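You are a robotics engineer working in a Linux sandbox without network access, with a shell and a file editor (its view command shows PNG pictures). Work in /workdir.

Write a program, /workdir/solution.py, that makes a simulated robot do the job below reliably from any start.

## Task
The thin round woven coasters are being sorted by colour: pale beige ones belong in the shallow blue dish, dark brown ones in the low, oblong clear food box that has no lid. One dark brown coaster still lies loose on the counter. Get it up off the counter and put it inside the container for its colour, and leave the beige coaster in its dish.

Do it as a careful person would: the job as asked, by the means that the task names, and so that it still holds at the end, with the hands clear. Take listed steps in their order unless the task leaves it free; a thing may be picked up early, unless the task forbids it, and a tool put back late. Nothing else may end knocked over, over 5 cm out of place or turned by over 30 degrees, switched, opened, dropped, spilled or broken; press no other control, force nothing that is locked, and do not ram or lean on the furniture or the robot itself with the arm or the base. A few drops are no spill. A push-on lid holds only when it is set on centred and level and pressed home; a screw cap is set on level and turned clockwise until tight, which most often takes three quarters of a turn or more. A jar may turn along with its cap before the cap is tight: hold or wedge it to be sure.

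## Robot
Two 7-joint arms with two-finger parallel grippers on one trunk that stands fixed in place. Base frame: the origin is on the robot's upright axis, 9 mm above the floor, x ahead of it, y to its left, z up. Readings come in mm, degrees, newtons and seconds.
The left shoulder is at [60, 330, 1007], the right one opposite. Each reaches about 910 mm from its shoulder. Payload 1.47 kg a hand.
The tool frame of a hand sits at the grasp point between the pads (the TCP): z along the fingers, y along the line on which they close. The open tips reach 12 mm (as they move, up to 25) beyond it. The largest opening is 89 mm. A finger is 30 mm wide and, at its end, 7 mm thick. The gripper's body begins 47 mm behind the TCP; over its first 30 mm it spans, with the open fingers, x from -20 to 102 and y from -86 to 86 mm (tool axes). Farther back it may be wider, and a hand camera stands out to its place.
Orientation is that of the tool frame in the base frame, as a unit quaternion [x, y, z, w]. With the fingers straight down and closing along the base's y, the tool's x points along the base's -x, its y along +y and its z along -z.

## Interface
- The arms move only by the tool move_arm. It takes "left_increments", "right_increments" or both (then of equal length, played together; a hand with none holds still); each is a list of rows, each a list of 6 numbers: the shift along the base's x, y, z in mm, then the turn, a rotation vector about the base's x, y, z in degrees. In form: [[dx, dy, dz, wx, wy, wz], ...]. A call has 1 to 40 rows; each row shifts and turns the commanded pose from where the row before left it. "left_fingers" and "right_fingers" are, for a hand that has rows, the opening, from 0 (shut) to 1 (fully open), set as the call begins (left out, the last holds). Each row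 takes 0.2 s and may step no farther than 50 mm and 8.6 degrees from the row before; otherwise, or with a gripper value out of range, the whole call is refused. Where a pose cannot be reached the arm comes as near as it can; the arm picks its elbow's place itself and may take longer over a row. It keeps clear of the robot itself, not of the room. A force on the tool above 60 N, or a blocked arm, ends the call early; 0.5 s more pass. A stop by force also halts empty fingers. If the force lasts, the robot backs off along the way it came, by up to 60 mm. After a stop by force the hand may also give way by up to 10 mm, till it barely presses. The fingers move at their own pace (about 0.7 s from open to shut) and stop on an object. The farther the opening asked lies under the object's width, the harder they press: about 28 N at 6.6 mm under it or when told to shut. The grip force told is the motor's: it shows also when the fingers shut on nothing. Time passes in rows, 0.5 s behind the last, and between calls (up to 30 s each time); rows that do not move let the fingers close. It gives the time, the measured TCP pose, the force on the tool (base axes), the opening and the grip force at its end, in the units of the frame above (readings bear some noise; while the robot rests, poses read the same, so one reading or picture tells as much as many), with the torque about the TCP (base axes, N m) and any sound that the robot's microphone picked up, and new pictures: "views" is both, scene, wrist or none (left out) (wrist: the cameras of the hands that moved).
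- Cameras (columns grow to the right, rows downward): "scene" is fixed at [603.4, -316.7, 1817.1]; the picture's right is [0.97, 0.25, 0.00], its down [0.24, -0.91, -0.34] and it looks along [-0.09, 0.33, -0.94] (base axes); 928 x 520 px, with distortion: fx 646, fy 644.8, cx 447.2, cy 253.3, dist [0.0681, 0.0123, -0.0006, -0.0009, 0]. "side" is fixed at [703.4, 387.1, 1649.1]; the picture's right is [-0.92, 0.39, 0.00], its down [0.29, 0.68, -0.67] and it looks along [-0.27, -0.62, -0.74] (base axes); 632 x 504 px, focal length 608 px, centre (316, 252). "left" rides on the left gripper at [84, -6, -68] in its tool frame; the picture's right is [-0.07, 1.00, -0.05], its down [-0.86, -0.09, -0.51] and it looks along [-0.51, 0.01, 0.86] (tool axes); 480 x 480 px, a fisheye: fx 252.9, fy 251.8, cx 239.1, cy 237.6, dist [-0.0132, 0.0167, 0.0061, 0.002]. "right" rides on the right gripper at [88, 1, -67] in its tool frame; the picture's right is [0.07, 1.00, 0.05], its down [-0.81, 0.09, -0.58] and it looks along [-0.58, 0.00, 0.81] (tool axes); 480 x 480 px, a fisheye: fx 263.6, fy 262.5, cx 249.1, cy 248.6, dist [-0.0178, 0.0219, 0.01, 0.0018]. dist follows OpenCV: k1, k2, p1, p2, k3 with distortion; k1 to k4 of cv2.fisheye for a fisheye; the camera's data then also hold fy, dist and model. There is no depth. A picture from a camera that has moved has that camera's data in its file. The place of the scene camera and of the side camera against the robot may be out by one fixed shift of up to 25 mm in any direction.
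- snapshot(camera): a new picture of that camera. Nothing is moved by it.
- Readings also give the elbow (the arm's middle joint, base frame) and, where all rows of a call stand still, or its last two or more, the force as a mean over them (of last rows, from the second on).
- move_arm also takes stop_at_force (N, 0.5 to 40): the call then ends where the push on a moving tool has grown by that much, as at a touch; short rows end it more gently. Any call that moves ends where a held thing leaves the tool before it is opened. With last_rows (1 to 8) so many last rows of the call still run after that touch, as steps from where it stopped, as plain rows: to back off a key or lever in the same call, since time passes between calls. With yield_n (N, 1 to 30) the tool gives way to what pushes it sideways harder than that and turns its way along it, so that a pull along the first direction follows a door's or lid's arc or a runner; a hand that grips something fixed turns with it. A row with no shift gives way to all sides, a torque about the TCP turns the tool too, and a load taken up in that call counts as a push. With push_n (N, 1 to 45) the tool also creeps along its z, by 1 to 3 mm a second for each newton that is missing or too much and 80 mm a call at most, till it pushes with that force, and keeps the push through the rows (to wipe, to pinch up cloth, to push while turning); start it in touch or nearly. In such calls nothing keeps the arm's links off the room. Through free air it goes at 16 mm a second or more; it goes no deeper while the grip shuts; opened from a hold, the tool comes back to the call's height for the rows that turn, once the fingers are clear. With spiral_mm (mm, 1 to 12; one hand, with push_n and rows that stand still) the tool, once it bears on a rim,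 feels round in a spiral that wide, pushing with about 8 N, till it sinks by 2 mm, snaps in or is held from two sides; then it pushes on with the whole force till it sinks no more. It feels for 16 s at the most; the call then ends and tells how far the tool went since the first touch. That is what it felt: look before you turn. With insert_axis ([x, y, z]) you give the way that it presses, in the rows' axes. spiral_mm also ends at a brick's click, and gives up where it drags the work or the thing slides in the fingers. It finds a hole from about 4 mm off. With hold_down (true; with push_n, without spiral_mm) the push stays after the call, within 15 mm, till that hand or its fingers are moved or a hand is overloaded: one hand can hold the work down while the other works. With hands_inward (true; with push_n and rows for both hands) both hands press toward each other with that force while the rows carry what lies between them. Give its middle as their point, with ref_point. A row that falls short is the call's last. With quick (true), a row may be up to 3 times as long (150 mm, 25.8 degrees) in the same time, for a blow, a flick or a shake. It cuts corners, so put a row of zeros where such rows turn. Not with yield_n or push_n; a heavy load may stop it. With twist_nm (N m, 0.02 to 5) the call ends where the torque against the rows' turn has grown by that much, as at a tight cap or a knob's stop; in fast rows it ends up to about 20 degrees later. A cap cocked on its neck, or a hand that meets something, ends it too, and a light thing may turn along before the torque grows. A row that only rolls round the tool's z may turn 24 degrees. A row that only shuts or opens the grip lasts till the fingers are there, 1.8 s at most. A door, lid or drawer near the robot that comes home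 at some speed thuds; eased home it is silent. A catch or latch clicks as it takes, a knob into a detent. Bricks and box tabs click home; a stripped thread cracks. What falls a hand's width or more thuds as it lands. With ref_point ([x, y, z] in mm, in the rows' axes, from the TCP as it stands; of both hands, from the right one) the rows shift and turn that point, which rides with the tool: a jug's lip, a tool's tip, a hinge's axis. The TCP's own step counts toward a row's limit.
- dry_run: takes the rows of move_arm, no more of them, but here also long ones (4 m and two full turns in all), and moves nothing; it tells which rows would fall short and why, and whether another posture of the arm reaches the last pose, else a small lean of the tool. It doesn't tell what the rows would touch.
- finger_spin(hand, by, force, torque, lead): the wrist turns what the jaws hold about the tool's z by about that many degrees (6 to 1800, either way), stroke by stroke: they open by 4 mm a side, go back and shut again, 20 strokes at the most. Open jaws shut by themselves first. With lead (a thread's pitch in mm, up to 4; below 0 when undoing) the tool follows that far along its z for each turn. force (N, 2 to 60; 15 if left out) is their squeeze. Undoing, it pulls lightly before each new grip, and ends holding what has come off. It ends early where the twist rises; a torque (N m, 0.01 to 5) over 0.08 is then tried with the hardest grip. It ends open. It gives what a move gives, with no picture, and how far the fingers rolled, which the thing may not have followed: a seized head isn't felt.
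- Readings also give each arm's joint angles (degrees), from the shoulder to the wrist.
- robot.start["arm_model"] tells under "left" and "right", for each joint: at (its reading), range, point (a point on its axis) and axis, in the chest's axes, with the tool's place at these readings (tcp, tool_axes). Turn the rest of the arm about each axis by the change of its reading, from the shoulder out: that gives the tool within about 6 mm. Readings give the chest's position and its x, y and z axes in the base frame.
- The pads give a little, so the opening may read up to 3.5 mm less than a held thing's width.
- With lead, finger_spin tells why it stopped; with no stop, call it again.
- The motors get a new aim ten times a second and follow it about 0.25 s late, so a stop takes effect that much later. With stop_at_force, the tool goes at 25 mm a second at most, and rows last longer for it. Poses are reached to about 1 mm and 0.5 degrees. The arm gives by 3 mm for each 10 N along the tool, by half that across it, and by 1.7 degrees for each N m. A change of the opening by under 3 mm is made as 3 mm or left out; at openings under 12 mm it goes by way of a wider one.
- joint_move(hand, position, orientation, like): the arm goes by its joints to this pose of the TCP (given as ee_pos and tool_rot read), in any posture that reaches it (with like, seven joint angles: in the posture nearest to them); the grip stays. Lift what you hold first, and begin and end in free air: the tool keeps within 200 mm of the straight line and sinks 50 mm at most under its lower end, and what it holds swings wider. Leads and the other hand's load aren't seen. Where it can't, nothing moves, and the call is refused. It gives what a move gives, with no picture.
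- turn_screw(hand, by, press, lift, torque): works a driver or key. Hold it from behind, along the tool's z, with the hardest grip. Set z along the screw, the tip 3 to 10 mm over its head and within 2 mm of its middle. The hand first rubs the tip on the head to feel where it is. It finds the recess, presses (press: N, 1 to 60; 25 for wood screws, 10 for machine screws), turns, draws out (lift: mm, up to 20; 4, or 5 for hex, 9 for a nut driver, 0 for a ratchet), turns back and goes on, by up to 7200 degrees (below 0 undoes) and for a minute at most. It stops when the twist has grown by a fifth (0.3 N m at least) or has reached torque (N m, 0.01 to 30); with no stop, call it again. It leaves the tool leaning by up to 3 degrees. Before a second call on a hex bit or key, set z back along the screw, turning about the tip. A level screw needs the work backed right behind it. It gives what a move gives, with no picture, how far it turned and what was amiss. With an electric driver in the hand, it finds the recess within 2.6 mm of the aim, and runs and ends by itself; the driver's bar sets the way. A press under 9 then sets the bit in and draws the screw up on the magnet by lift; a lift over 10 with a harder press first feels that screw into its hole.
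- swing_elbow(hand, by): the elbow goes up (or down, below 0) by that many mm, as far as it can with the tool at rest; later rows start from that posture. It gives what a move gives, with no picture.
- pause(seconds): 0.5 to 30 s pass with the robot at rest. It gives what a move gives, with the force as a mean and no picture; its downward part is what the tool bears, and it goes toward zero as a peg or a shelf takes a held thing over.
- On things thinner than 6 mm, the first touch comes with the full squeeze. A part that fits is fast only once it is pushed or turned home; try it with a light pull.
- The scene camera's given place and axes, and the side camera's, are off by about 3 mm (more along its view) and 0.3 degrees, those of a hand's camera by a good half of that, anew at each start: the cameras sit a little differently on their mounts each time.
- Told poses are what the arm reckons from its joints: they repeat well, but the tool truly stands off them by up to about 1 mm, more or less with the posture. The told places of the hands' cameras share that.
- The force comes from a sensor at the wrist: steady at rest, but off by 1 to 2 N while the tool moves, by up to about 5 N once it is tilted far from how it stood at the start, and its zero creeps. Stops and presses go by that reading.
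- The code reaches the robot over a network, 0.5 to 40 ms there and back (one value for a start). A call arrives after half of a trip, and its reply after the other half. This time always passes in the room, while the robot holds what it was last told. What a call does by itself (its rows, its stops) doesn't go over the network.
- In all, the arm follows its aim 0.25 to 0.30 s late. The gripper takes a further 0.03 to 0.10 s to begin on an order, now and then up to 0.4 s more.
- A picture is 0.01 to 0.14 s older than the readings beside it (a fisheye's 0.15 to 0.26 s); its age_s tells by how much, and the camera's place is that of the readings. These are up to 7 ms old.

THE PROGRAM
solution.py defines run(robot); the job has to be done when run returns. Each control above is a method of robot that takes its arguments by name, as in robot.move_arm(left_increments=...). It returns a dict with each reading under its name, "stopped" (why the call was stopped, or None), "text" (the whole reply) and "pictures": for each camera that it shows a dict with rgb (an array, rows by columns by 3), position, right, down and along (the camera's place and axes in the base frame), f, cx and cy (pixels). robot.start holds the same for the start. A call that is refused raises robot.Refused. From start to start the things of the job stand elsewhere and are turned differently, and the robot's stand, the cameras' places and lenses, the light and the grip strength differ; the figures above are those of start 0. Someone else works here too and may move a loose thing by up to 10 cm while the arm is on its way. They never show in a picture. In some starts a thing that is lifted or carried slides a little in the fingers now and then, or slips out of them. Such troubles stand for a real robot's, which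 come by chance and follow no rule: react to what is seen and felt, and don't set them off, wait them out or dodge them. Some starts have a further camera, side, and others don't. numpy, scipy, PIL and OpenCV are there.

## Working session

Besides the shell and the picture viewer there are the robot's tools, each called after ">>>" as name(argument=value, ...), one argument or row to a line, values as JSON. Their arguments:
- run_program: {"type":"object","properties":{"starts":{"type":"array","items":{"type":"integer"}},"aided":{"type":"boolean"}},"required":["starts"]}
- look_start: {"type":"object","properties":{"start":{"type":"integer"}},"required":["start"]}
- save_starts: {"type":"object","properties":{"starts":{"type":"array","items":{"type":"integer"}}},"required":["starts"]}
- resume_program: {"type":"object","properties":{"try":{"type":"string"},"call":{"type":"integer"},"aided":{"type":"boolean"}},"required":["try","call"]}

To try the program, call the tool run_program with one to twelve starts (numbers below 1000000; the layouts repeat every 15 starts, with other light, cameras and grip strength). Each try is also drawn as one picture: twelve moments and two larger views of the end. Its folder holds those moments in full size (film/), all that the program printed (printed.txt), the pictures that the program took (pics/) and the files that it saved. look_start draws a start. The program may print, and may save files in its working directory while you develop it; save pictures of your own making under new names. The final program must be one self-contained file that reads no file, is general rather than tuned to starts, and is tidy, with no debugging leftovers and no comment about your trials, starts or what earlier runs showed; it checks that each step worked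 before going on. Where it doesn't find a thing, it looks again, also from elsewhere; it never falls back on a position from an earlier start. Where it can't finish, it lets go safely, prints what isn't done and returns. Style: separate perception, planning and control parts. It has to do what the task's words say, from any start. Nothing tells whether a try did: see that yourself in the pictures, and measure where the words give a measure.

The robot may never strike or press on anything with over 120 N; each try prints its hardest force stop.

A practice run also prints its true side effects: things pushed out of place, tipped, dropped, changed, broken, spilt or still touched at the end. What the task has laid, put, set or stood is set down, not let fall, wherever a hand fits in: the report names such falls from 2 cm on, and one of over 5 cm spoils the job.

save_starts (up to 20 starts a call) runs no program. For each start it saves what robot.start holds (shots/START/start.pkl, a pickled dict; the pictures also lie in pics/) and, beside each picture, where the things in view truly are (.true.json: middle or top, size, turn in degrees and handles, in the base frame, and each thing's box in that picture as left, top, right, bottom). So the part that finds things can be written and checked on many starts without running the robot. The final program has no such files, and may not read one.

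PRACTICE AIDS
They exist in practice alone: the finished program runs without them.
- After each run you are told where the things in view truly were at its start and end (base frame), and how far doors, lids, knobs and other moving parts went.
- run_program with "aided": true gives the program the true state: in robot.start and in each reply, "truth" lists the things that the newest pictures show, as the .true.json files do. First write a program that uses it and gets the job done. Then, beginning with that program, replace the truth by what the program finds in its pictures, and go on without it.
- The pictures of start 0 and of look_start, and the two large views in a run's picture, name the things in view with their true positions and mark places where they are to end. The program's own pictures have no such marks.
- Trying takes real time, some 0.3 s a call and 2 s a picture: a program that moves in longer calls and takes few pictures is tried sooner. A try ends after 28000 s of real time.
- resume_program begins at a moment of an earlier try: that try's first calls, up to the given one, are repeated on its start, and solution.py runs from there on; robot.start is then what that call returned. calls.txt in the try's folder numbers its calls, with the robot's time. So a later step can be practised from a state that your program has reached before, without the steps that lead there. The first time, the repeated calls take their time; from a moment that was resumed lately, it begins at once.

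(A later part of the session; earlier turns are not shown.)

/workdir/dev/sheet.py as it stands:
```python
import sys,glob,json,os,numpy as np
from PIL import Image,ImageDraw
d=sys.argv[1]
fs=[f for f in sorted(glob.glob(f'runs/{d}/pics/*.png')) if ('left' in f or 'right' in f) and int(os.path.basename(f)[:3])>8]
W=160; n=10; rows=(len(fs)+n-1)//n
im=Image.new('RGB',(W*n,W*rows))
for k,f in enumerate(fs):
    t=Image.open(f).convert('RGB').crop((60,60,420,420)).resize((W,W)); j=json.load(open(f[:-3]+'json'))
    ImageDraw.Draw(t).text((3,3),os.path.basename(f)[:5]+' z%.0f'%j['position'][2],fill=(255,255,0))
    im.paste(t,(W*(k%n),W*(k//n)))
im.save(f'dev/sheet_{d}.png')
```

>>> run_program(
  starts=[5010,5011,5012,5013,5014,5015,5016,5017,5018,5019,5020,5021],
)

```text
start 5010: the program ran to its end; ended at 74 s after 46 calls; force stops 0; side effects: none; picture: runs/066_start5010/film.png
truly, at the start (base frame, mm): woven coaster middle [762.0, -27.0, 914.0], turned -79.0 degrees; foodbox top [571.0, -172.0, 915.0], turned 126.0 degrees; food box middle [571.0, -172.0, 944.0], turned 126.0 degrees
truly, at the end (base frame, mm): woven coaster middle [569.0, -173.0, 918.0], turned -88.0 degrees; foodbox top [571.0, -172.0, 915.0], turned 126.0 degrees; food box middle [571.0, -172.0, 944.0], turned 126.0 degrees
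The dark coaster has been set down in the food box.

start 5011: the program ran to its end; ended at 92 s after 54 calls; force stops 0; side effects: none; picture: runs/066_start5011/film.png
truly, at the start (base frame, mm): woven coaster middle [600.0, 250.0, 932.0], turned 128.0 degrees; foodbox top [668.0, 96.0, 933.0], turned -173.0 degrees
truly, at the end (base frame, mm): woven coaster middle [669.0, 94.0, 936.0], turned 154.0 degrees; foodbox top [668.0, 96.0, 933.0], turned -173.0 degrees; woven coaster middle [699.0, 495.0, 942.0], turned -85.0 degrees; shallow dish middle [699.0, 495.0, 944.0], turned -85.0 degrees; back left burner knob middle [544.0, -475.0, 837.0], turned to 0.0 degrees (shut 0.0, open 180.0); food box middle [668.0, 96.0, 961.0], turned -173.0 degrees
truly, parts that move: back left burner knob turns from 0 (shut) to 180 (open) degrees: 0 at the start, 0 to 0 on the way, 0 at the end
The dark coaster has been set down in the food box.

start 5012: the program ran to its end; ended at 90 s after 51 calls; force stops 0; side effects: none; picture: runs/066_start5012/film.png
truly, at the start (base frame, mm): woven coaster middle [682.0, 147.0, 928.0], turned 30.0 degrees; foodbox top [762.0, -87.0, 929.0], turned -116.0 degrees
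truly, at the end (base frame, mm): woven coaster middle [762.0, -87.0, 932.0], turned 31.0 degrees; foodbox top [762.0, -87.0, 929.0], turned -116.0 degrees; woven coaster middle [765.0, 415.0, 938.0], turned -91.0 degrees
truly, parts that move: blender pulse button slides from 0 (shut) to 4 (open) mm: -0 at the start, -0 to -0 on the way, -0 at the end; blender high button slides from 0 (shut) to 4 (open) mm: -0 at the start, -0 to -0 on the way, -0 at the end
The dark coaster has been set down in the food box.

start 5013: the program ran to its end; ended at 86 s after 46 calls; force stops 0; side effects: none; picture: runs/066_start5013/film.png
truly, at the start (base frame, mm): woven coaster middle [597.0, 258.0, 918.0], turned -171.0 degrees; foodbox top [648.0, -18.0, 919.0], turned -106.0 degrees; food box middle [648.0, -18.0, 947.0], turned -106.0 degrees
truly, at the end (base frame, mm): woven coaster middle [648.0, -18.0, 922.0], turned -117.0 degrees; foodbox top [648.0, -18.0, 919.0], turned -106.0 degrees; woven coaster middle [627.0, 397.0, 928.0], turned -88.0 degrees; shallow dish middle [627.0, 397.0, 930.0], turned -88.0 degrees; back left burner knob middle [471.0, -502.0, 823.0], turned to 0.0 degrees (shut 0.0, open 180.0)
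truly, parts that move: back left burner knob turns from 0 (shut) to 180 (open) degrees: 0 at the start, 0 to 0 on the way, 0 at the end
The dark coaster has been set down in the food box.

start 5014: the program ran to its end; ended at 83 s after 46 calls; force stops 0; side effects: none; picture: runs/066_start5014/film.png
truly, at the start (base frame, mm): woven coaster middle [680.0, 101.0, 932.0], turned 69.0 degrees; foodbox top [750.0, -74.0, 933.0], turned -37.0 degrees
truly, at the end (base frame, mm): woven coaster middle [750.0, -75.0, 936.0], turned 131.0 degrees; foodbox top [750.0, -74.0, 933.0], turned -37.0 degrees; woven coaster middle [744.0, 366.0, 942.0], turned -89.0 degrees; shallow dish middle [744.0, 366.0, 944.0], turned -89.0 degrees
The dark coaster has been set down in the food box.

start 5015: the program ran to its end; ended at 81 s after 43 calls; force stops 0; side effects: none; picture: runs/066_start5015/film.png
truly, at the start (base frame, mm): woven coaster middle [607.0, 144.0, 925.0], turned -92.0 degrees; foodbox top [596.0, -119.0, 926.0], turned -4.0 degrees; food box middle [596.0, -119.0, 955.0], turned -4.0 degrees
truly, at the end (base frame, mm): woven coaster middle [597.0, -120.0, 929.0], turned -150.0 degrees; foodbox top [596.0, -119.0, 926.0], turned -4.0 degrees; food box middle [596.0, -119.0, 955.0], turned -4.0 degrees; woven coaster middle [708.0, 385.0, 936.0], turned -90.0 degrees; shallow dish middle [708.0, 385.0, 937.0], turned -90.0 degrees
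truly, parts that move: igniter button slides from 0 (shut) to 4 (open) mm: -0 at the start, -0 to -0 on the way, -0 at the end
The dark coaster has been set down in the food box.

start 5016: the program ran to its end; ended at 78 s after 45 calls; force stops 0; side effects: none; picture: runs/066_start5016/film.png
truly, at the start (base frame, mm): woven coaster middle [653.0, 214.0, 924.0], turned -168.0 degrees; foodbox top [706.0, 35.0, 925.0], turned -52.0 degrees; food box middle [706.0, 35.0, 953.0], turned -52.0 degrees
truly, at the end (base frame, mm): woven coaster middle [709.0, 28.0, 928.0], turned -176.0 degrees; foodbox top [706.0, 35.0, 925.0], turned -52.0 degrees; woven coaster middle [656.0, 488.0, 934.0], turned -84.0 degrees; shallow dish middle [656.0, 488.0, 936.0], turned -84.0 degrees; back left burner knob middle [524.0, -519.0, 829.0], turned to 0.0 degrees (shut 0.0, open 180.0)
truly, parts that move: back left burner knob turns from 0 (shut) to 180 (open) degrees: 0 at the start, 0 to 0 on the way, 0 at the end
The dark coaster has been set down in the food box.

start 5017: the program ran to its end; ended at 72 s after 43 calls; force stops 0; side effects: none; picture: runs/066_start5017/film.png
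truly, at the start (base frame, mm): woven coaster middle [623.0, 135.0, 921.0], turned 84.0 degrees; foodbox top [612.0, -32.0, 922.0], turned 59.0 degrees; food box middle [612.0, -32.0, 951.0], turned 59.0 degrees
truly, at the end (base frame, mm): woven coaster middle [612.0, -33.0, 925.0], turned 26.0 degrees; foodbox top [612.0, -32.0, 922.0], turned 59.0 degrees; woven coaster middle [740.0, 392.0, 932.0], turned -95.0 degrees; shallow dish middle [740.0, 392.0, 933.0], turned -95.0 degrees
The dark coaster has been set down in the food box.

start 5018: the program ran to its end; ended at 78 s after 46 calls; force stops 0; side effects: none; picture: runs/066_start5018/film.png
truly, at the start (base frame, mm): woven coaster middle [642.0, 152.0, 919.0], turned -29.0 degrees; foodbox top [693.0, -129.0, 920.0], turned -59.0 degrees; food box middle [693.0, -129.0, 948.0], turned -59.0 degrees
truly, at the end (base frame, mm): woven coaster middle [692.0, -130.0, 923.0], turned -26.0 degrees; foodbox top [693.0, -129.0, 920.0], turned -59.0 degrees; food box middle [693.0, -129.0, 948.0], turned -59.0 degrees
The dark coaster has been set down in the food box.

start 5019: the program ran to its end; ended at 126 s after 67 calls; force stops 0; side effects: none; picture: runs/066_start5019/film.png
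truly, at the start (base frame, mm): woven coaster middle [779.0, 96.0, 932.0], turned -124.0 degrees; foodbox top [641.0, -143.0, 933.0], turned -150.0 degrees; food box middle [641.0, -143.0, 962.0], turned -150.0 degrees
truly, at the end (base frame, mm): woven coaster middle [637.0, -144.0, 936.0], turned 132.0 degrees; foodbox top [641.0, -143.0, 933.0], turned -150.0 degrees; food box middle [641.0, -143.0, 962.0], turned -150.0 degrees
truly, parts that move: blender pulse button slides from 0 (shut) to 4 (open) mm: -0 at the start, -0 to -0 on the way, -0 at the end; blender high button slides from 0 (shut) to 4 (open) mm: -0 at the start, -0 to -0 on the way, -0 at the end; blender medium button slides from 0 (shut) to 4 (open) mm: -0 at the start, -0 to -0 on the way, -0 at the end; blender low button slides from 0 (shut) to 4 (open) mm: -0 at the start, -0 to -0 on the way, -0 at the end
The dark coaster has been set down in the food box.

start 5020: the program ran to its end; ended at 138 s after 78 calls; force stops 0; side effects: none; picture: runs/066_start5020/film.png
truly, at the start (base frame, mm): woven coaster middle [811.0, 138.0, 922.0], turned -75.0 degrees; foodbox top [692.0, -116.0, 923.0], turned 76.0 degrees; food box middle [692.0, -116.0, 951.0], turned 76.0 degrees
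truly, at the end (base frame, mm): woven coaster middle [691.0, -117.0, 926.0], turned -70.0 degrees; foodbox top [692.0, -116.0, 923.0], turned 76.0 degrees; food box middle [692.0, -116.0, 951.0], turned 76.0 degrees
The dark coaster has been set down in the food box.

start 5021: the program ran to its end; ended at 85 s after 43 calls; force stops 0; side effects: none; picture: runs/066_start5021/film.png
truly, at the start (base frame, mm): woven coaster middle [679.0, 104.0, 931.0], turned -176.0 degrees; foodbox top [711.0, -35.0, 932.0], turned -180.0 degrees
truly, at the end (base frame, mm): woven coaster middle [729.0, -34.0, 935.0], turned -169.0 degrees; foodbox top [711.0, -35.0, 932.0], turned -180.0 degrees
The dark coaster has been set down in the food box.
```

```bash
cd /workdir && python3 dev/sheet.py 066_start5019; python3 dev/sheet.py 066_start5020; ls dev/sheet_066*; cut -c1-150 runs/066_start5019/calls.txt | head -80
```

```text
dev/sheet_066_start5019.png
dev/sheet_066_start5020.png
1 6.6 s move_arm
2 13.2 s move_arm
3 13.4 s snapshot
4 13.7 s snapshot
5 13.7 s snapshot
6 13.8 s snapshot
7 21.6 s move_arm
8 21.8 s snapshot
9 24.8 s move_arm
10 25.6 s move_arm
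11 25.8 s snapshot
12 28.7 s move_arm
13 29.0 s snapshot
14 32.6 s move_arm
15 34.5 s move_arm
16 34.8 s snapshot
17 36.2 s move_arm
18 37.7 s move_arm
19 40.3 s move_arm
20 41.0 s move_arm
21 41.3 s snapshot
22 44.5 s move_arm
23 47.4 s move_arm
24 50.8 s move_arm
25 52.9 s move_arm
26 53.8 s move_arm
27 57.8 s move_arm
28 59.3 s move_arm
29 61.7 s move_arm
30 62.4 s move_arm
31 65.0 s move_arm
32 67.0 s move_arm
33 67.2 s snapshot
34 70.5 s move_arm
35 70.8 s snapshot
36 74.4 s move_arm
37 76.2 s move_arm
38 76.5 s snapshot
39 77.3 s move_arm
40 79.8 s move_arm
41 80.6 s move_arm
42 82.2 s move_arm
43 82.9 s move_arm
44 87.5 s move_arm
45 87.8 s snapshot
46 92.4 s move_arm
47 92.7 s snapshot
48 97.4 s move_arm
49 97.7 s snapshot
50 102.3 s move_arm
51 102.5 s snapshot
52 104.4 s move_arm
53 108.2 s move_arm
54 108.4 s snapshot
55 108.8 s snapshot
56 110.6 s move_arm
57 110.8 s snapshot
58 112.7 s move_arm
59 113.5 s move_arm
60 114.8 s move_arm
61 115.6 s move_arm
62 117.2 s move_arm
63 118.7 s move_arm
64 120.2 s move_arm
65 121.7 s move_arm
66 122.0 s snapshot
67 126.1 s move_arm
```

View /workdir/runs/066_start5021/film.png

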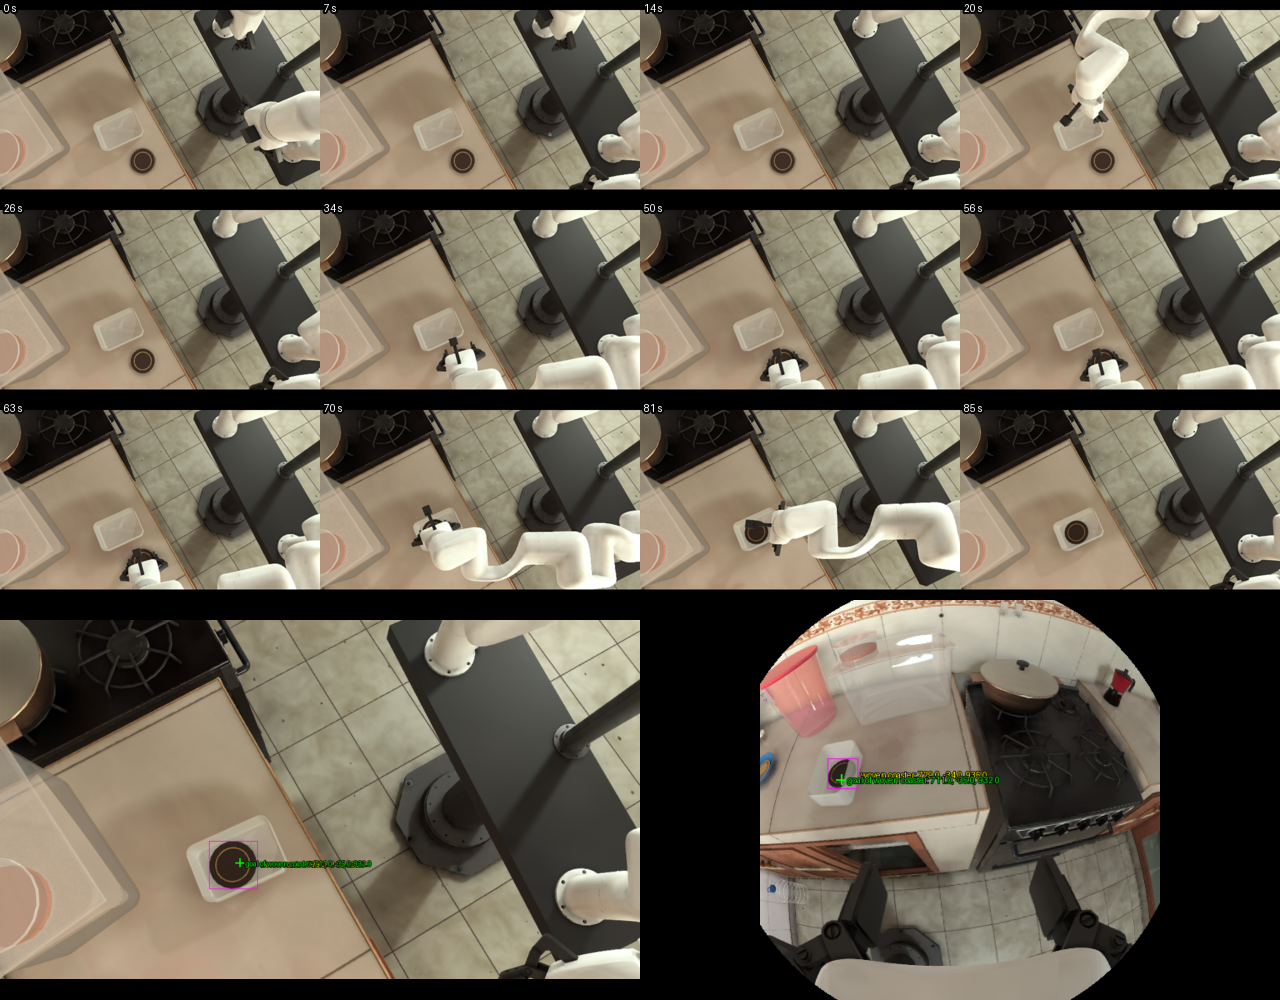

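>>> run_program(
  starts=[5022,5023,5024,615001,615017,615033,615049,615065,615081,615097,615113,615129],
)

```text
start 5022: the program ran to its end; ended at 92 s after 52 calls; force stops 0; side effects: none; picture: runs/067_start5022/film.png
truly, at the start (base frame, mm): woven coaster middle [625.0, 212.0, 932.0], turned -180.0 degrees; foodbox top [624.0, -13.0, 933.0], turned -150.0 degrees
truly, at the end (base frame, mm): woven coaster middle [625.0, -11.0, 936.0], turned 154.0 degrees; foodbox top [624.0, -13.0, 933.0], turned -150.0 degrees; back left burner knob middle [541.0, -511.0, 837.0], turned to 0.0 degrees (shut 0.0, open 180.0)
truly, parts that move: back left burner knob turns from 0 (shut) to 180 (open) degrees: 0 at the start, 0 to 0 on the way, 0 at the end; blender pulse button slides from 0 (shut) to 4 (open) mm: -0 at the start, -0 to -0 on the way, -0 at the end
The dark coaster has been set down in the food box.

start 5023: the program ran to its end; ended at 81 s after 44 calls; force stops 0; side effects: none; picture: runs/067_start5023/film.png
truly, at the start (base frame, mm): woven coaster middle [604.0, 152.0, 926.0], turned -122.0 degrees; foodbox top [623.0, -4.0, 927.0], turned 5.0 degrees; food box middle [623.0, -4.0, 955.0], turned 5.0 degrees
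truly, at the end (base frame, mm): woven coaster middle [624.0, -2.0, 930.0], turned -164.0 degrees; foodbox top [623.0, -4.0, 927.0], turned 5.0 degrees; woven coaster middle [666.0, 450.0, 936.0], turned -86.0 degrees; shallow dish middle [666.0, 450.0, 937.0], turned -86.0 degrees
The dark coaster has been set down in the food box.

start 5024: the program ran to its end; ended at 78 s after 43 calls; force stops 0; side effects: none; picture: runs/067_start5024/film.png
truly, at the start (base frame, mm): woven coaster middle [641.0, 94.0, 931.0], turned 95.0 degrees; foodbox top [729.0, -178.0, 932.0], turned 30.0 degrees
truly, at the end (base frame, mm): woven coaster middle [728.0, -177.0, 935.0], turned -3.0 degrees; foodbox top [729.0, -178.0, 932.0], turned 30.0 degrees; food box middle [729.0, -178.0, 961.0], turned 30.0 degrees
The dark coaster has been set down in the food box.

start 615001: the program ran to its end; ended at 84 s after 46 calls; force stops 0; side effects: none; picture: runs/067_start615001/film.png
truly, at the start (base frame, mm): woven coaster middle [600.0, 250.0, 932.0], turned 128.0 degrees; foodbox top [668.0, 96.0, 933.0], turned -173.0 degrees
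truly, at the end (base frame, mm): woven coaster middle [669.0, 96.0, 936.0], turned 41.0 degrees; foodbox top [668.0, 96.0, 933.0], turned -173.0 degrees; woven coaster middle [699.0, 495.0, 942.0], turned -85.0 degrees; shallow dish middle [699.0, 495.0, 944.0], turned -85.0 degrees; back left burner knob middle [544.0, -475.0, 837.0], turned to 0.0 degrees (shut 0.0, open 180.0); food box middle [668.0, 96.0, 961.0], turned -173.0 degrees
truly, parts that move: back left burner knob turns from 0 (shut) to 180 (open) degrees: 0 at the start, 0 to 0 on the way, 0 at the end
The dark coaster has been set down in the food box.

start 615017: the program ran to its end; ended at 77 s after 45 calls; force stops 0; side effects: none; picture: runs/067_start615017/film.png
truly, at the start (base frame, mm): woven coaster middle [682.0, 147.0, 928.0], turned 30.0 degrees; foodbox top [762.0, -87.0, 929.0], turned -116.0 degrees
truly, at the end (base frame, mm): woven coaster middle [761.0, -86.0, 932.0], turned -37.0 degrees; foodbox top [762.0, -87.0, 929.0], turned -116.0 degrees
The dark coaster has been set down in the food box.

start 615033: the program ran to its end; ended at 96 s after 52 calls; force stops 0; side effects: none; picture: runs/067_start615033/film.png
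truly, at the start (base frame, mm): woven coaster middle [597.0, 258.0, 918.0], turned -171.0 degrees; foodbox top [648.0, -18.0, 919.0], turned -106.0 degrees; food box middle [648.0, -18.0, 947.0], turned -106.0 degrees; woven coaster middle [627.0, 397.0, 928.0], turned -88.0 degrees; shallow dish middle [627.0, 397.0, 930.0], turned -88.0 degrees
truly, at the end (base frame, mm): woven coaster middle [647.0, -18.0, 922.0], turned -94.0 degrees; foodbox top [648.0, -18.0, 919.0], turned -106.0 degrees; woven coaster middle [627.0, 397.0, 928.0], turned -88.0 degrees; shallow dish middle [627.0, 397.0, 930.0], turned -88.0 degrees; back left burner knob middle [471.0, -502.0, 823.0], turned to 0.0 degrees (shut 0.0, open 180.0)
truly, parts that move: back left burner knob turns from 0 (shut) to 180 (open) degrees: 0 at the start, 0 to 0 on the way, 0 at the end
The dark coaster has been set down in the food box.

start 615049: the program ran to its end; ended at 86 s after 55 calls; force stops 0; side effects: none; picture: runs/067_start615049/film.png
truly, at the start (base frame, mm): woven coaster middle [680.0, 101.0, 932.0], turned 69.0 degrees; foodbox top [750.0, -74.0, 933.0], turned -37.0 degrees
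truly, at the end (base frame, mm): woven coaster middle [748.0, -76.0, 936.0], turned 86.0 degrees; foodbox top [750.0, -74.0, 933.0], turned -37.0 degrees; woven coaster middle [744.0, 366.0, 942.0], turned -89.0 degrees; shallow dish middle [744.0, 366.0, 944.0], turned -89.0 degrees
The dark coaster has been set down in the food box.

start 615065: the program ran to its end; ended at 100 s after 55 calls; force stops 0; side effects: none; picture: runs/067_start615065/film.png
truly, at the start (base frame, mm): woven coaster middle [607.0, 144.0, 925.0], turned -92.0 degrees; foodbox top [596.0, -119.0, 926.0], turned -4.0 degrees; food box middle [596.0, -119.0, 955.0], turned -4.0 degrees
truly, at the end (base frame, mm): woven coaster middle [594.0, -118.0, 929.0], turned -150.0 degrees; foodbox top [596.0, -119.0, 926.0], turned -4.0 degrees; food box middle [596.0, -119.0, 955.0], turned -4.0 degrees; woven coaster middle [708.0, 385.0, 936.0], turned -90.0 degrees; shallow dish middle [708.0, 385.0, 937.0], turned -90.0 degrees
The dark coaster has been set down in the food box.

start 615081: the program ran to its end; ended at 77 s after 44 calls; force stops 0; side effects: none; picture: runs/067_start615081/film.png
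truly, at the start (base frame, mm): woven coaster middle [653.0, 214.0, 924.0], turned -168.0 degrees; foodbox top [706.0, 35.0, 925.0], turned -52.0 degrees
truly, at the end (base frame, mm): woven coaster middle [712.0, 28.0, 928.0], turned -176.0 degrees; foodbox top [706.0, 35.0, 925.0], turned -52.0 degrees; woven coaster middle [656.0, 488.0, 934.0], turned -84.0 degrees; shallow dish middle [656.0, 488.0, 936.0], turned -84.0 degrees; back left burner knob middle [524.0, -519.0, 829.0], turned to 0.0 degrees (shut 0.0, open 180.0)
truly, parts that move: back left burner knob turns from 0 (shut) to 180 (open) degrees: 0 at the start, 0 to 0 on the way, 0 at the end
The dark coaster has been set down in the food box.

start 615097: the program ran to its end; ended at 74 s after 43 calls; force stops 0; side effects: none; picture: runs/067_start615097/film.png
truly, at the start (base frame, mm): woven coaster middle [623.0, 135.0, 921.0], turned 84.0 degrees; foodbox top [612.0, -32.0, 922.0], turned 59.0 degrees; food box middle [612.0, -32.0, 951.0], turned 59.0 degrees
truly, at the end (base frame, mm): woven coaster middle [608.0, -31.0, 925.0], turned 25.0 degrees; foodbox top [612.0, -32.0, 922.0], turned 59.0 degrees; woven coaster middle [740.0, 392.0, 932.0], turned -95.0 degrees; shallow dish middle [740.0, 392.0, 933.0], turned -95.0 degrees
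The dark coaster has been set down in the food box.

start 615113: the program ran to its end; ended at 127 s after 76 calls; force stops 0; side effects: none; picture: runs/067_start615113/film.png
truly, at the start (base frame, mm): woven coaster middle [642.0, 152.0, 919.0], turned -29.0 degrees; foodbox top [693.0, -129.0, 920.0], turned -59.0 degrees
truly, at the end (base frame, mm): woven coaster middle [692.0, -130.0, 923.0], turned -48.0 degrees; foodbox top [693.0, -129.0, 920.0], turned -59.0 degrees; food box middle [693.0, -129.0, 948.0], turned -59.0 degrees
The dark coaster has been set down in the food box.

start 615129: the program ran to its end; ended at 87 s after 47 calls; force stops 0; side effects: none; picture: runs/067_start615129/film.png
truly, at the start (base frame, mm): woven coaster middle [779.0, 96.0, 932.0], turned -124.0 degrees; foodbox top [641.0, -143.0, 933.0], turned -150.0 degrees; clothes brush middle [335.0, 928.0, 994.0], turned -11.0 degrees
truly, at the end (base frame, mm): woven coaster middle [639.0, -142.0, 936.0], turned 154.0 degrees; foodbox top [641.0, -143.0, 933.0], turned -150.0 degrees; food box middle [641.0, -143.0, 962.0], turned -150.0 degrees
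The dark coaster has been set down in the food box.
```

```bash
cd /workdir && for r in 067_start615113 067_start615065 067_start615049 067_start615033 067_start5022 066_start5011 066_start5012; do python3 dev/sheet.py $r; done; cat dev/sheet.py; for r in runs/066_* runs/067_*; do echo $r $(ls $r/pics/*.png | wc -l); done
```

```text
import sys,glob,json,os,numpy as np
from PIL import Image,ImageDraw
d=sys.argv[1]
fs=[f for f in sorted(glob.glob(f'runs/{d}/pics/*.png')) if ('left' in f or 'right' in f) and int(os.path.basename(f)[:3])>8]
W=160; n=10; rows=(len(fs)+n-1)//n
im=Image.new('RGB',(W*n,W*rows))
for k,f in enumerate(fs):
    t=Image.open(f).convert('RGB').crop((60,60,420,420)).resize((W,W)); j=json.load(open(f[:-3]+'json'))
    ImageDraw.Draw(t).text((3,3),os.path.basename(f)[:5]+' z%.0f'%j['position'][2],fill=(255,255,0))
    im.paste(t,(W*(k%n),W*(k//n)))
im.save(f'dev/sheet_{d}.png')
runs/066_start5010 20
runs/066_start5011 23
runs/066_start5012 21
runs/066_start5013 20
runs/066_start5014 21
runs/066_start5015 19
runs/066_start5016 20
runs/066_start5017 20
runs/066_start5018 21
runs/066_start5019 24
runs/066_start5020 29
runs/066_start5021 19
runs/067_start5022 21
runs/067_start5023 20
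runs/067_start5024 20
runs/067_start615001 19
runs/067_start615017 21
runs/067_start615033 22
runs/067_start615049 24
runs/067_start615065 22
runs/067_start615081 20
runs/067_start615097 20
runs/067_start615113 30
runs/067_start615129 20
```

View /workdir/dev/sheet_066_start5019.png

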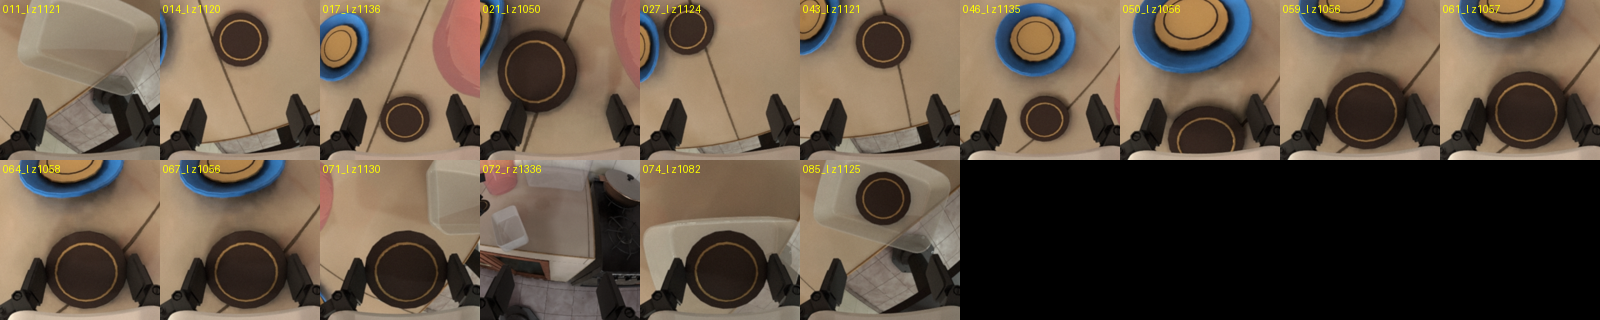

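View /workdir/dev/sheet_066_start5020.png

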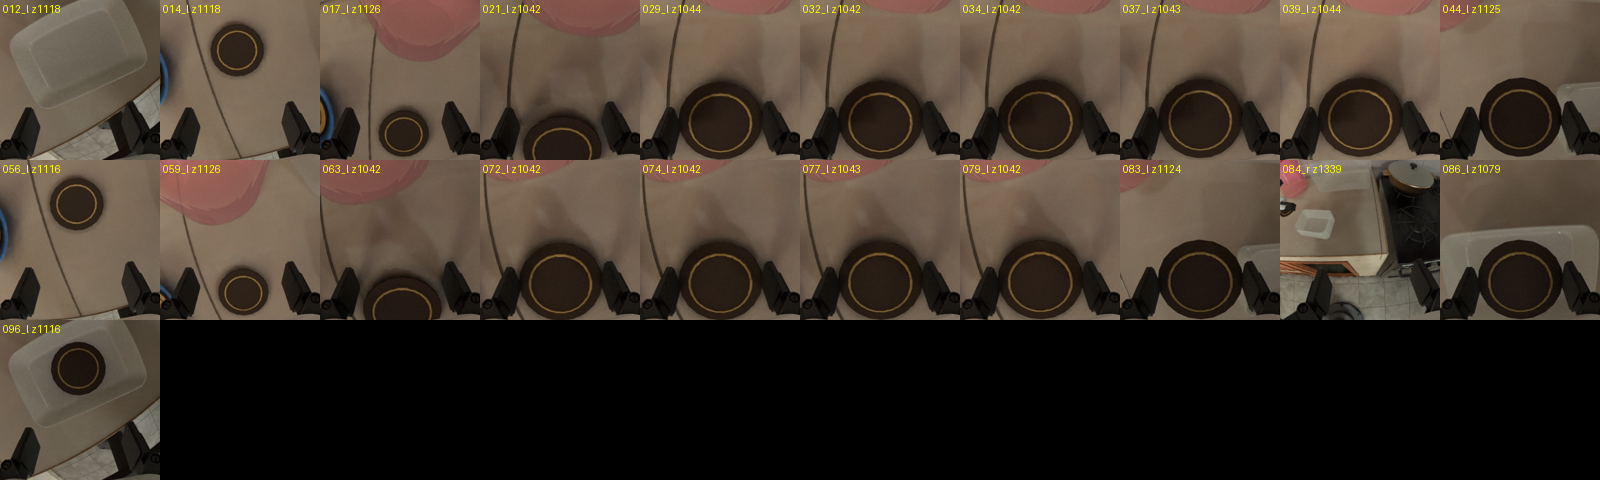

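```bash
cd /workdir && sed -n 28,50p runs/066_start5020/calls.txt; ls runs/066_start5020; echo; sed -n 18,60p runs/067_start615113/calls.txt | tr '\n' ';'
python3 - <<'E'
from PIL import Image
ims=[Image.open(f'dev/sheet_{d}.png') for d in ['067_start615065','067_start615049','067_start615033']]
o=Image.new('RGB',(1600,sum(i.height+10 for i in ims)),'white');y=0
for i in ims:o.paste(i,(0,y));y+=i.height+10
o.save('dev/sheets_a.png')
ims=[Image.open(f'dev/sheet_{d}.png') for d in ['067_start5022','066_start5011','066_start5012']]
o=Image.new('RGB',(1600,sum(i.height+10 for i in ims)),'white');y=0
for i in ims:o.paste(i,(0,y));y+=i.height+10
o.save('dev/sheets_b.png')
E
```

```text
28 58.1 s move_arm
29 58.4 s snapshot
30 62.3 s move_arm
31 62.6 s snapshot
32 64.3 s move_arm
33 65.1 s move_arm
34 66.7 s move_arm
35 66.9 s snapshot
36 68.8 s move_arm
37 72.7 s move_arm
38 74.1 s move_arm
39 74.9 s move_arm
40 76.9 s move_arm
41 78.5 s move_arm
42 80.0 s move_arm
43 81.7 s move_arm
44 82.5 s move_arm
45 82.8 s snapshot
46 84.8 s move_arm
47 85.0 s snapshot
48 88.6 s move_arm
49 91.1 s move_arm
50 91.3 s snapshot
calls.txt
film
film.png
pics
printed.txt
solution.py

18 37.1 s move_arm;19 38.7 s move_arm;20 39.5 s move_arm;21 43.2 s move_arm;22 43.5 s snapshot;23 47.4 s move_arm;24 47.7 s snapshot;25 51.7 s move_arm;26 51.9 s snapshot;27 55.8 s move_arm;28 56.1 s snapshot;29 57.9 s move_arm;30 59.6 s move_arm;31 59.9 s snapshot;32 61.7 s move_arm;33 65.8 s move_arm;34 67.2 s move_arm;35 67.9 s move_arm;36 69.9 s move_arm;37 71.5 s move_arm;38 73.0 s move_arm;39 74.4 s move_arm;40 74.7 s snapshot;41 76.6 s move_arm;42 76.9 s snapshot;43 80.5 s move_arm;44 83.0 s move_arm;45 83.3 s snapshot;46 84.0 s move_arm;47 86.6 s move_arm;48 87.4 s move_arm;49 88.2 s move_arm;50 89.7 s move_arm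;51 90.6 s move_arm;52 94.3 s move_arm;53 94.6 s snapshot;54 98.5 s move_arm;55 98.8 s snapshot;56 102.7 s move_arm;57 103.0 s snapshot;58 106.9 s move_arm;59 107.1 s snapshot;60 109.1 s move_arm;
```

View /workdir/dev/sheet_067_start615113.png

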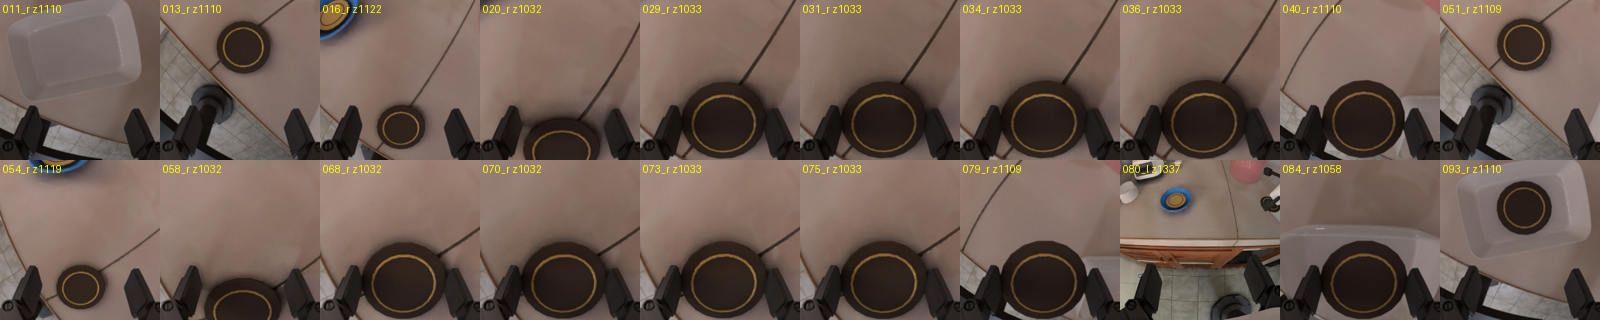

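View /workdir/dev/sheets_a.png

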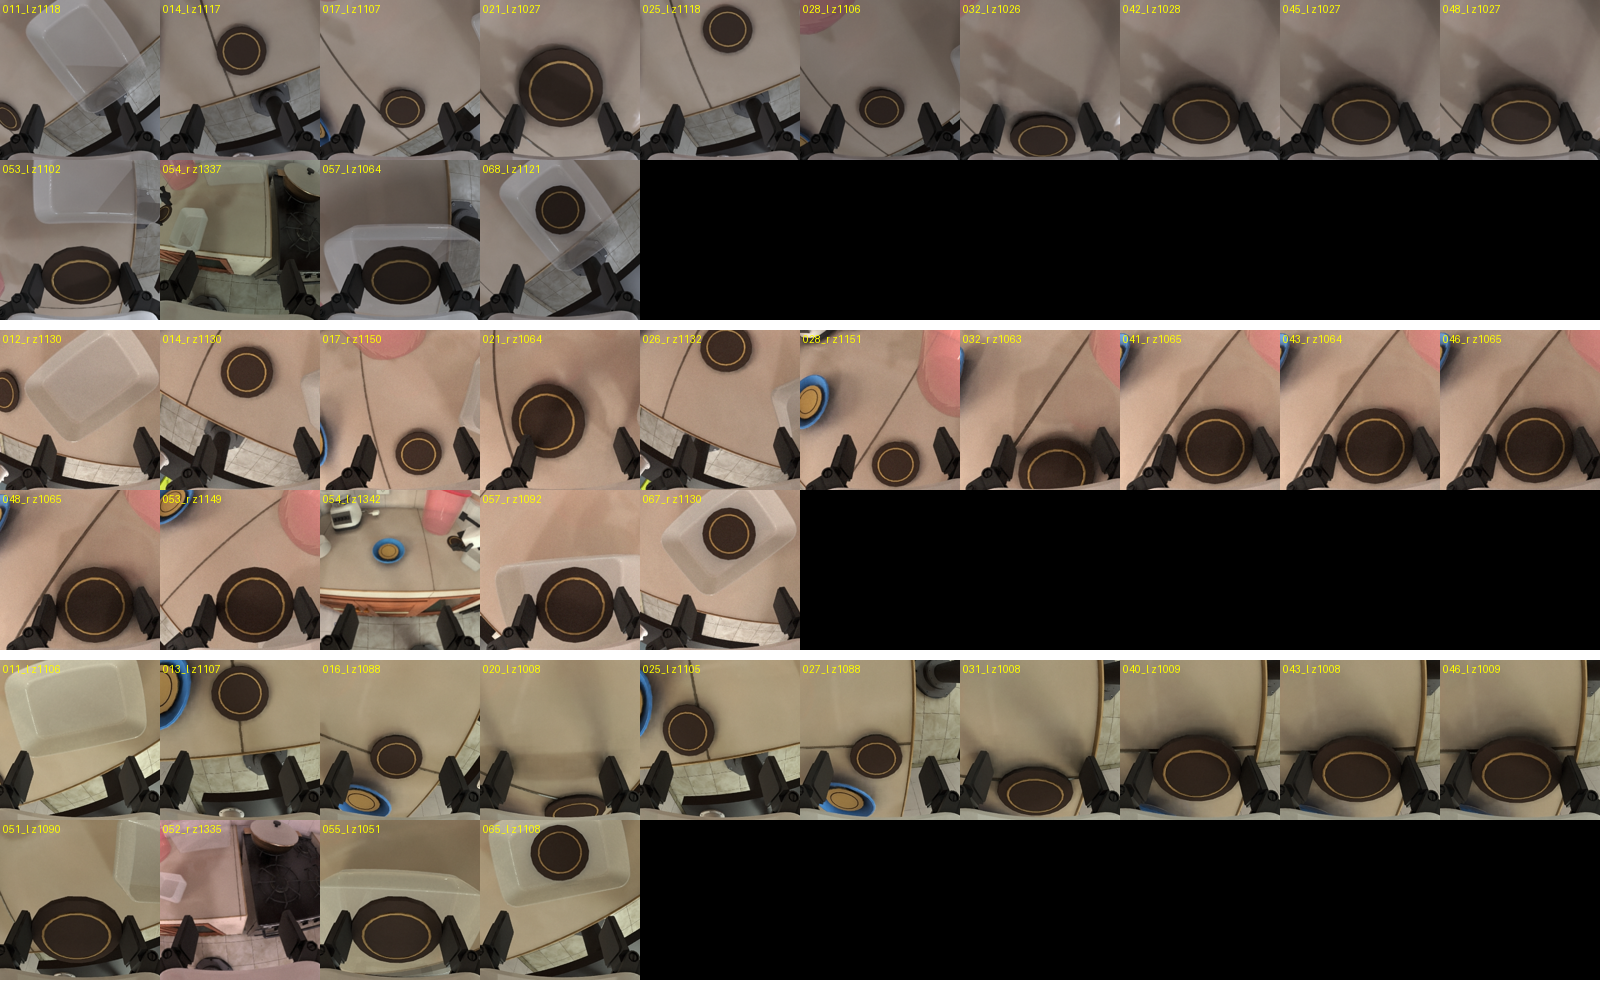

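View /workdir/dev/sheets_b.png

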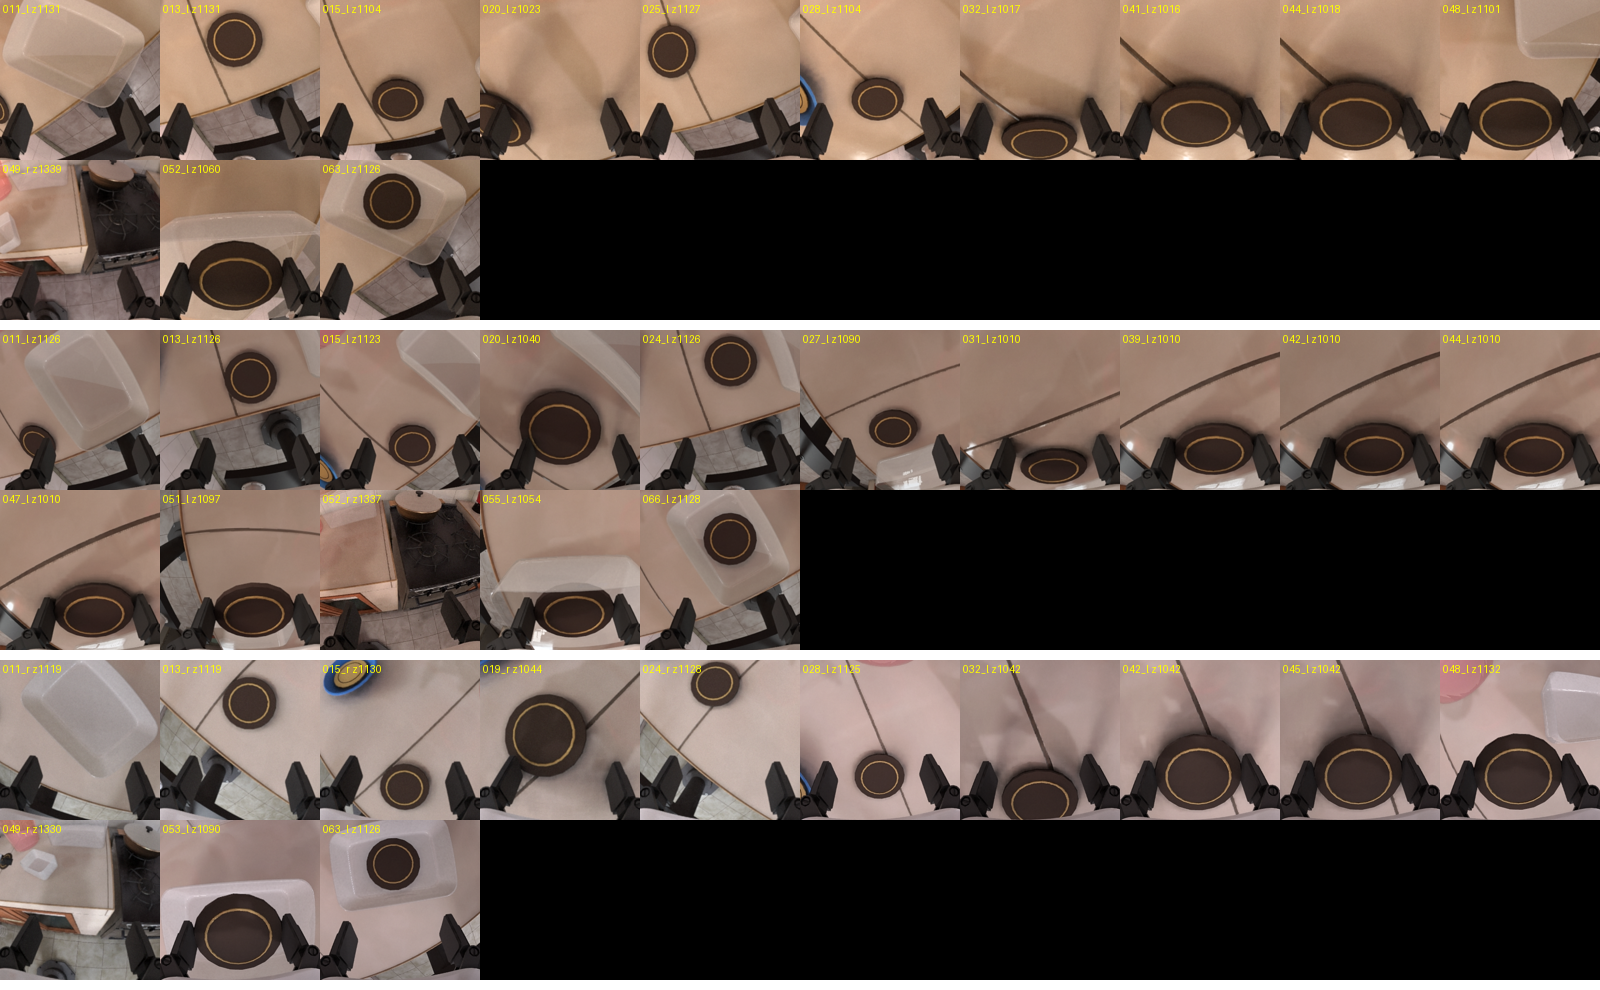

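```bash
cd /workdir && md5sum solution.py runs/066_start5010/solution.py runs/067_start615129/solution.py && grep -nE "truth|open\(|pickle|imwrite|start [0-9]|TODO" solution.py; grep -n "print(" solution.py; grep -nE "^(import|from) " solution.py
```

```text
a27674c8225c2722b29019e635f476e4  solution.py
a27674c8225c2722b29019e635f476e4  runs/066_start5010/solution.py
a27674c8225c2722b29019e635f476e4  runs/067_start615129/solution.py
1186:        print("The dark coaster has been set down in the food box." if job.set_down else
1189:        print(f"Not done: the dark coaster is not seen in the food box: {reason}.")
11:import time
12:from contextlib import suppress
13:from dataclasses import dataclass, replace
14:from functools import cached_property
15:from itertools import product, takewhile
17:import cv2
18:import numpy as np
19:from scipy.optimize import least_squares
20:from scipy.spatial.transform import Rotation
```

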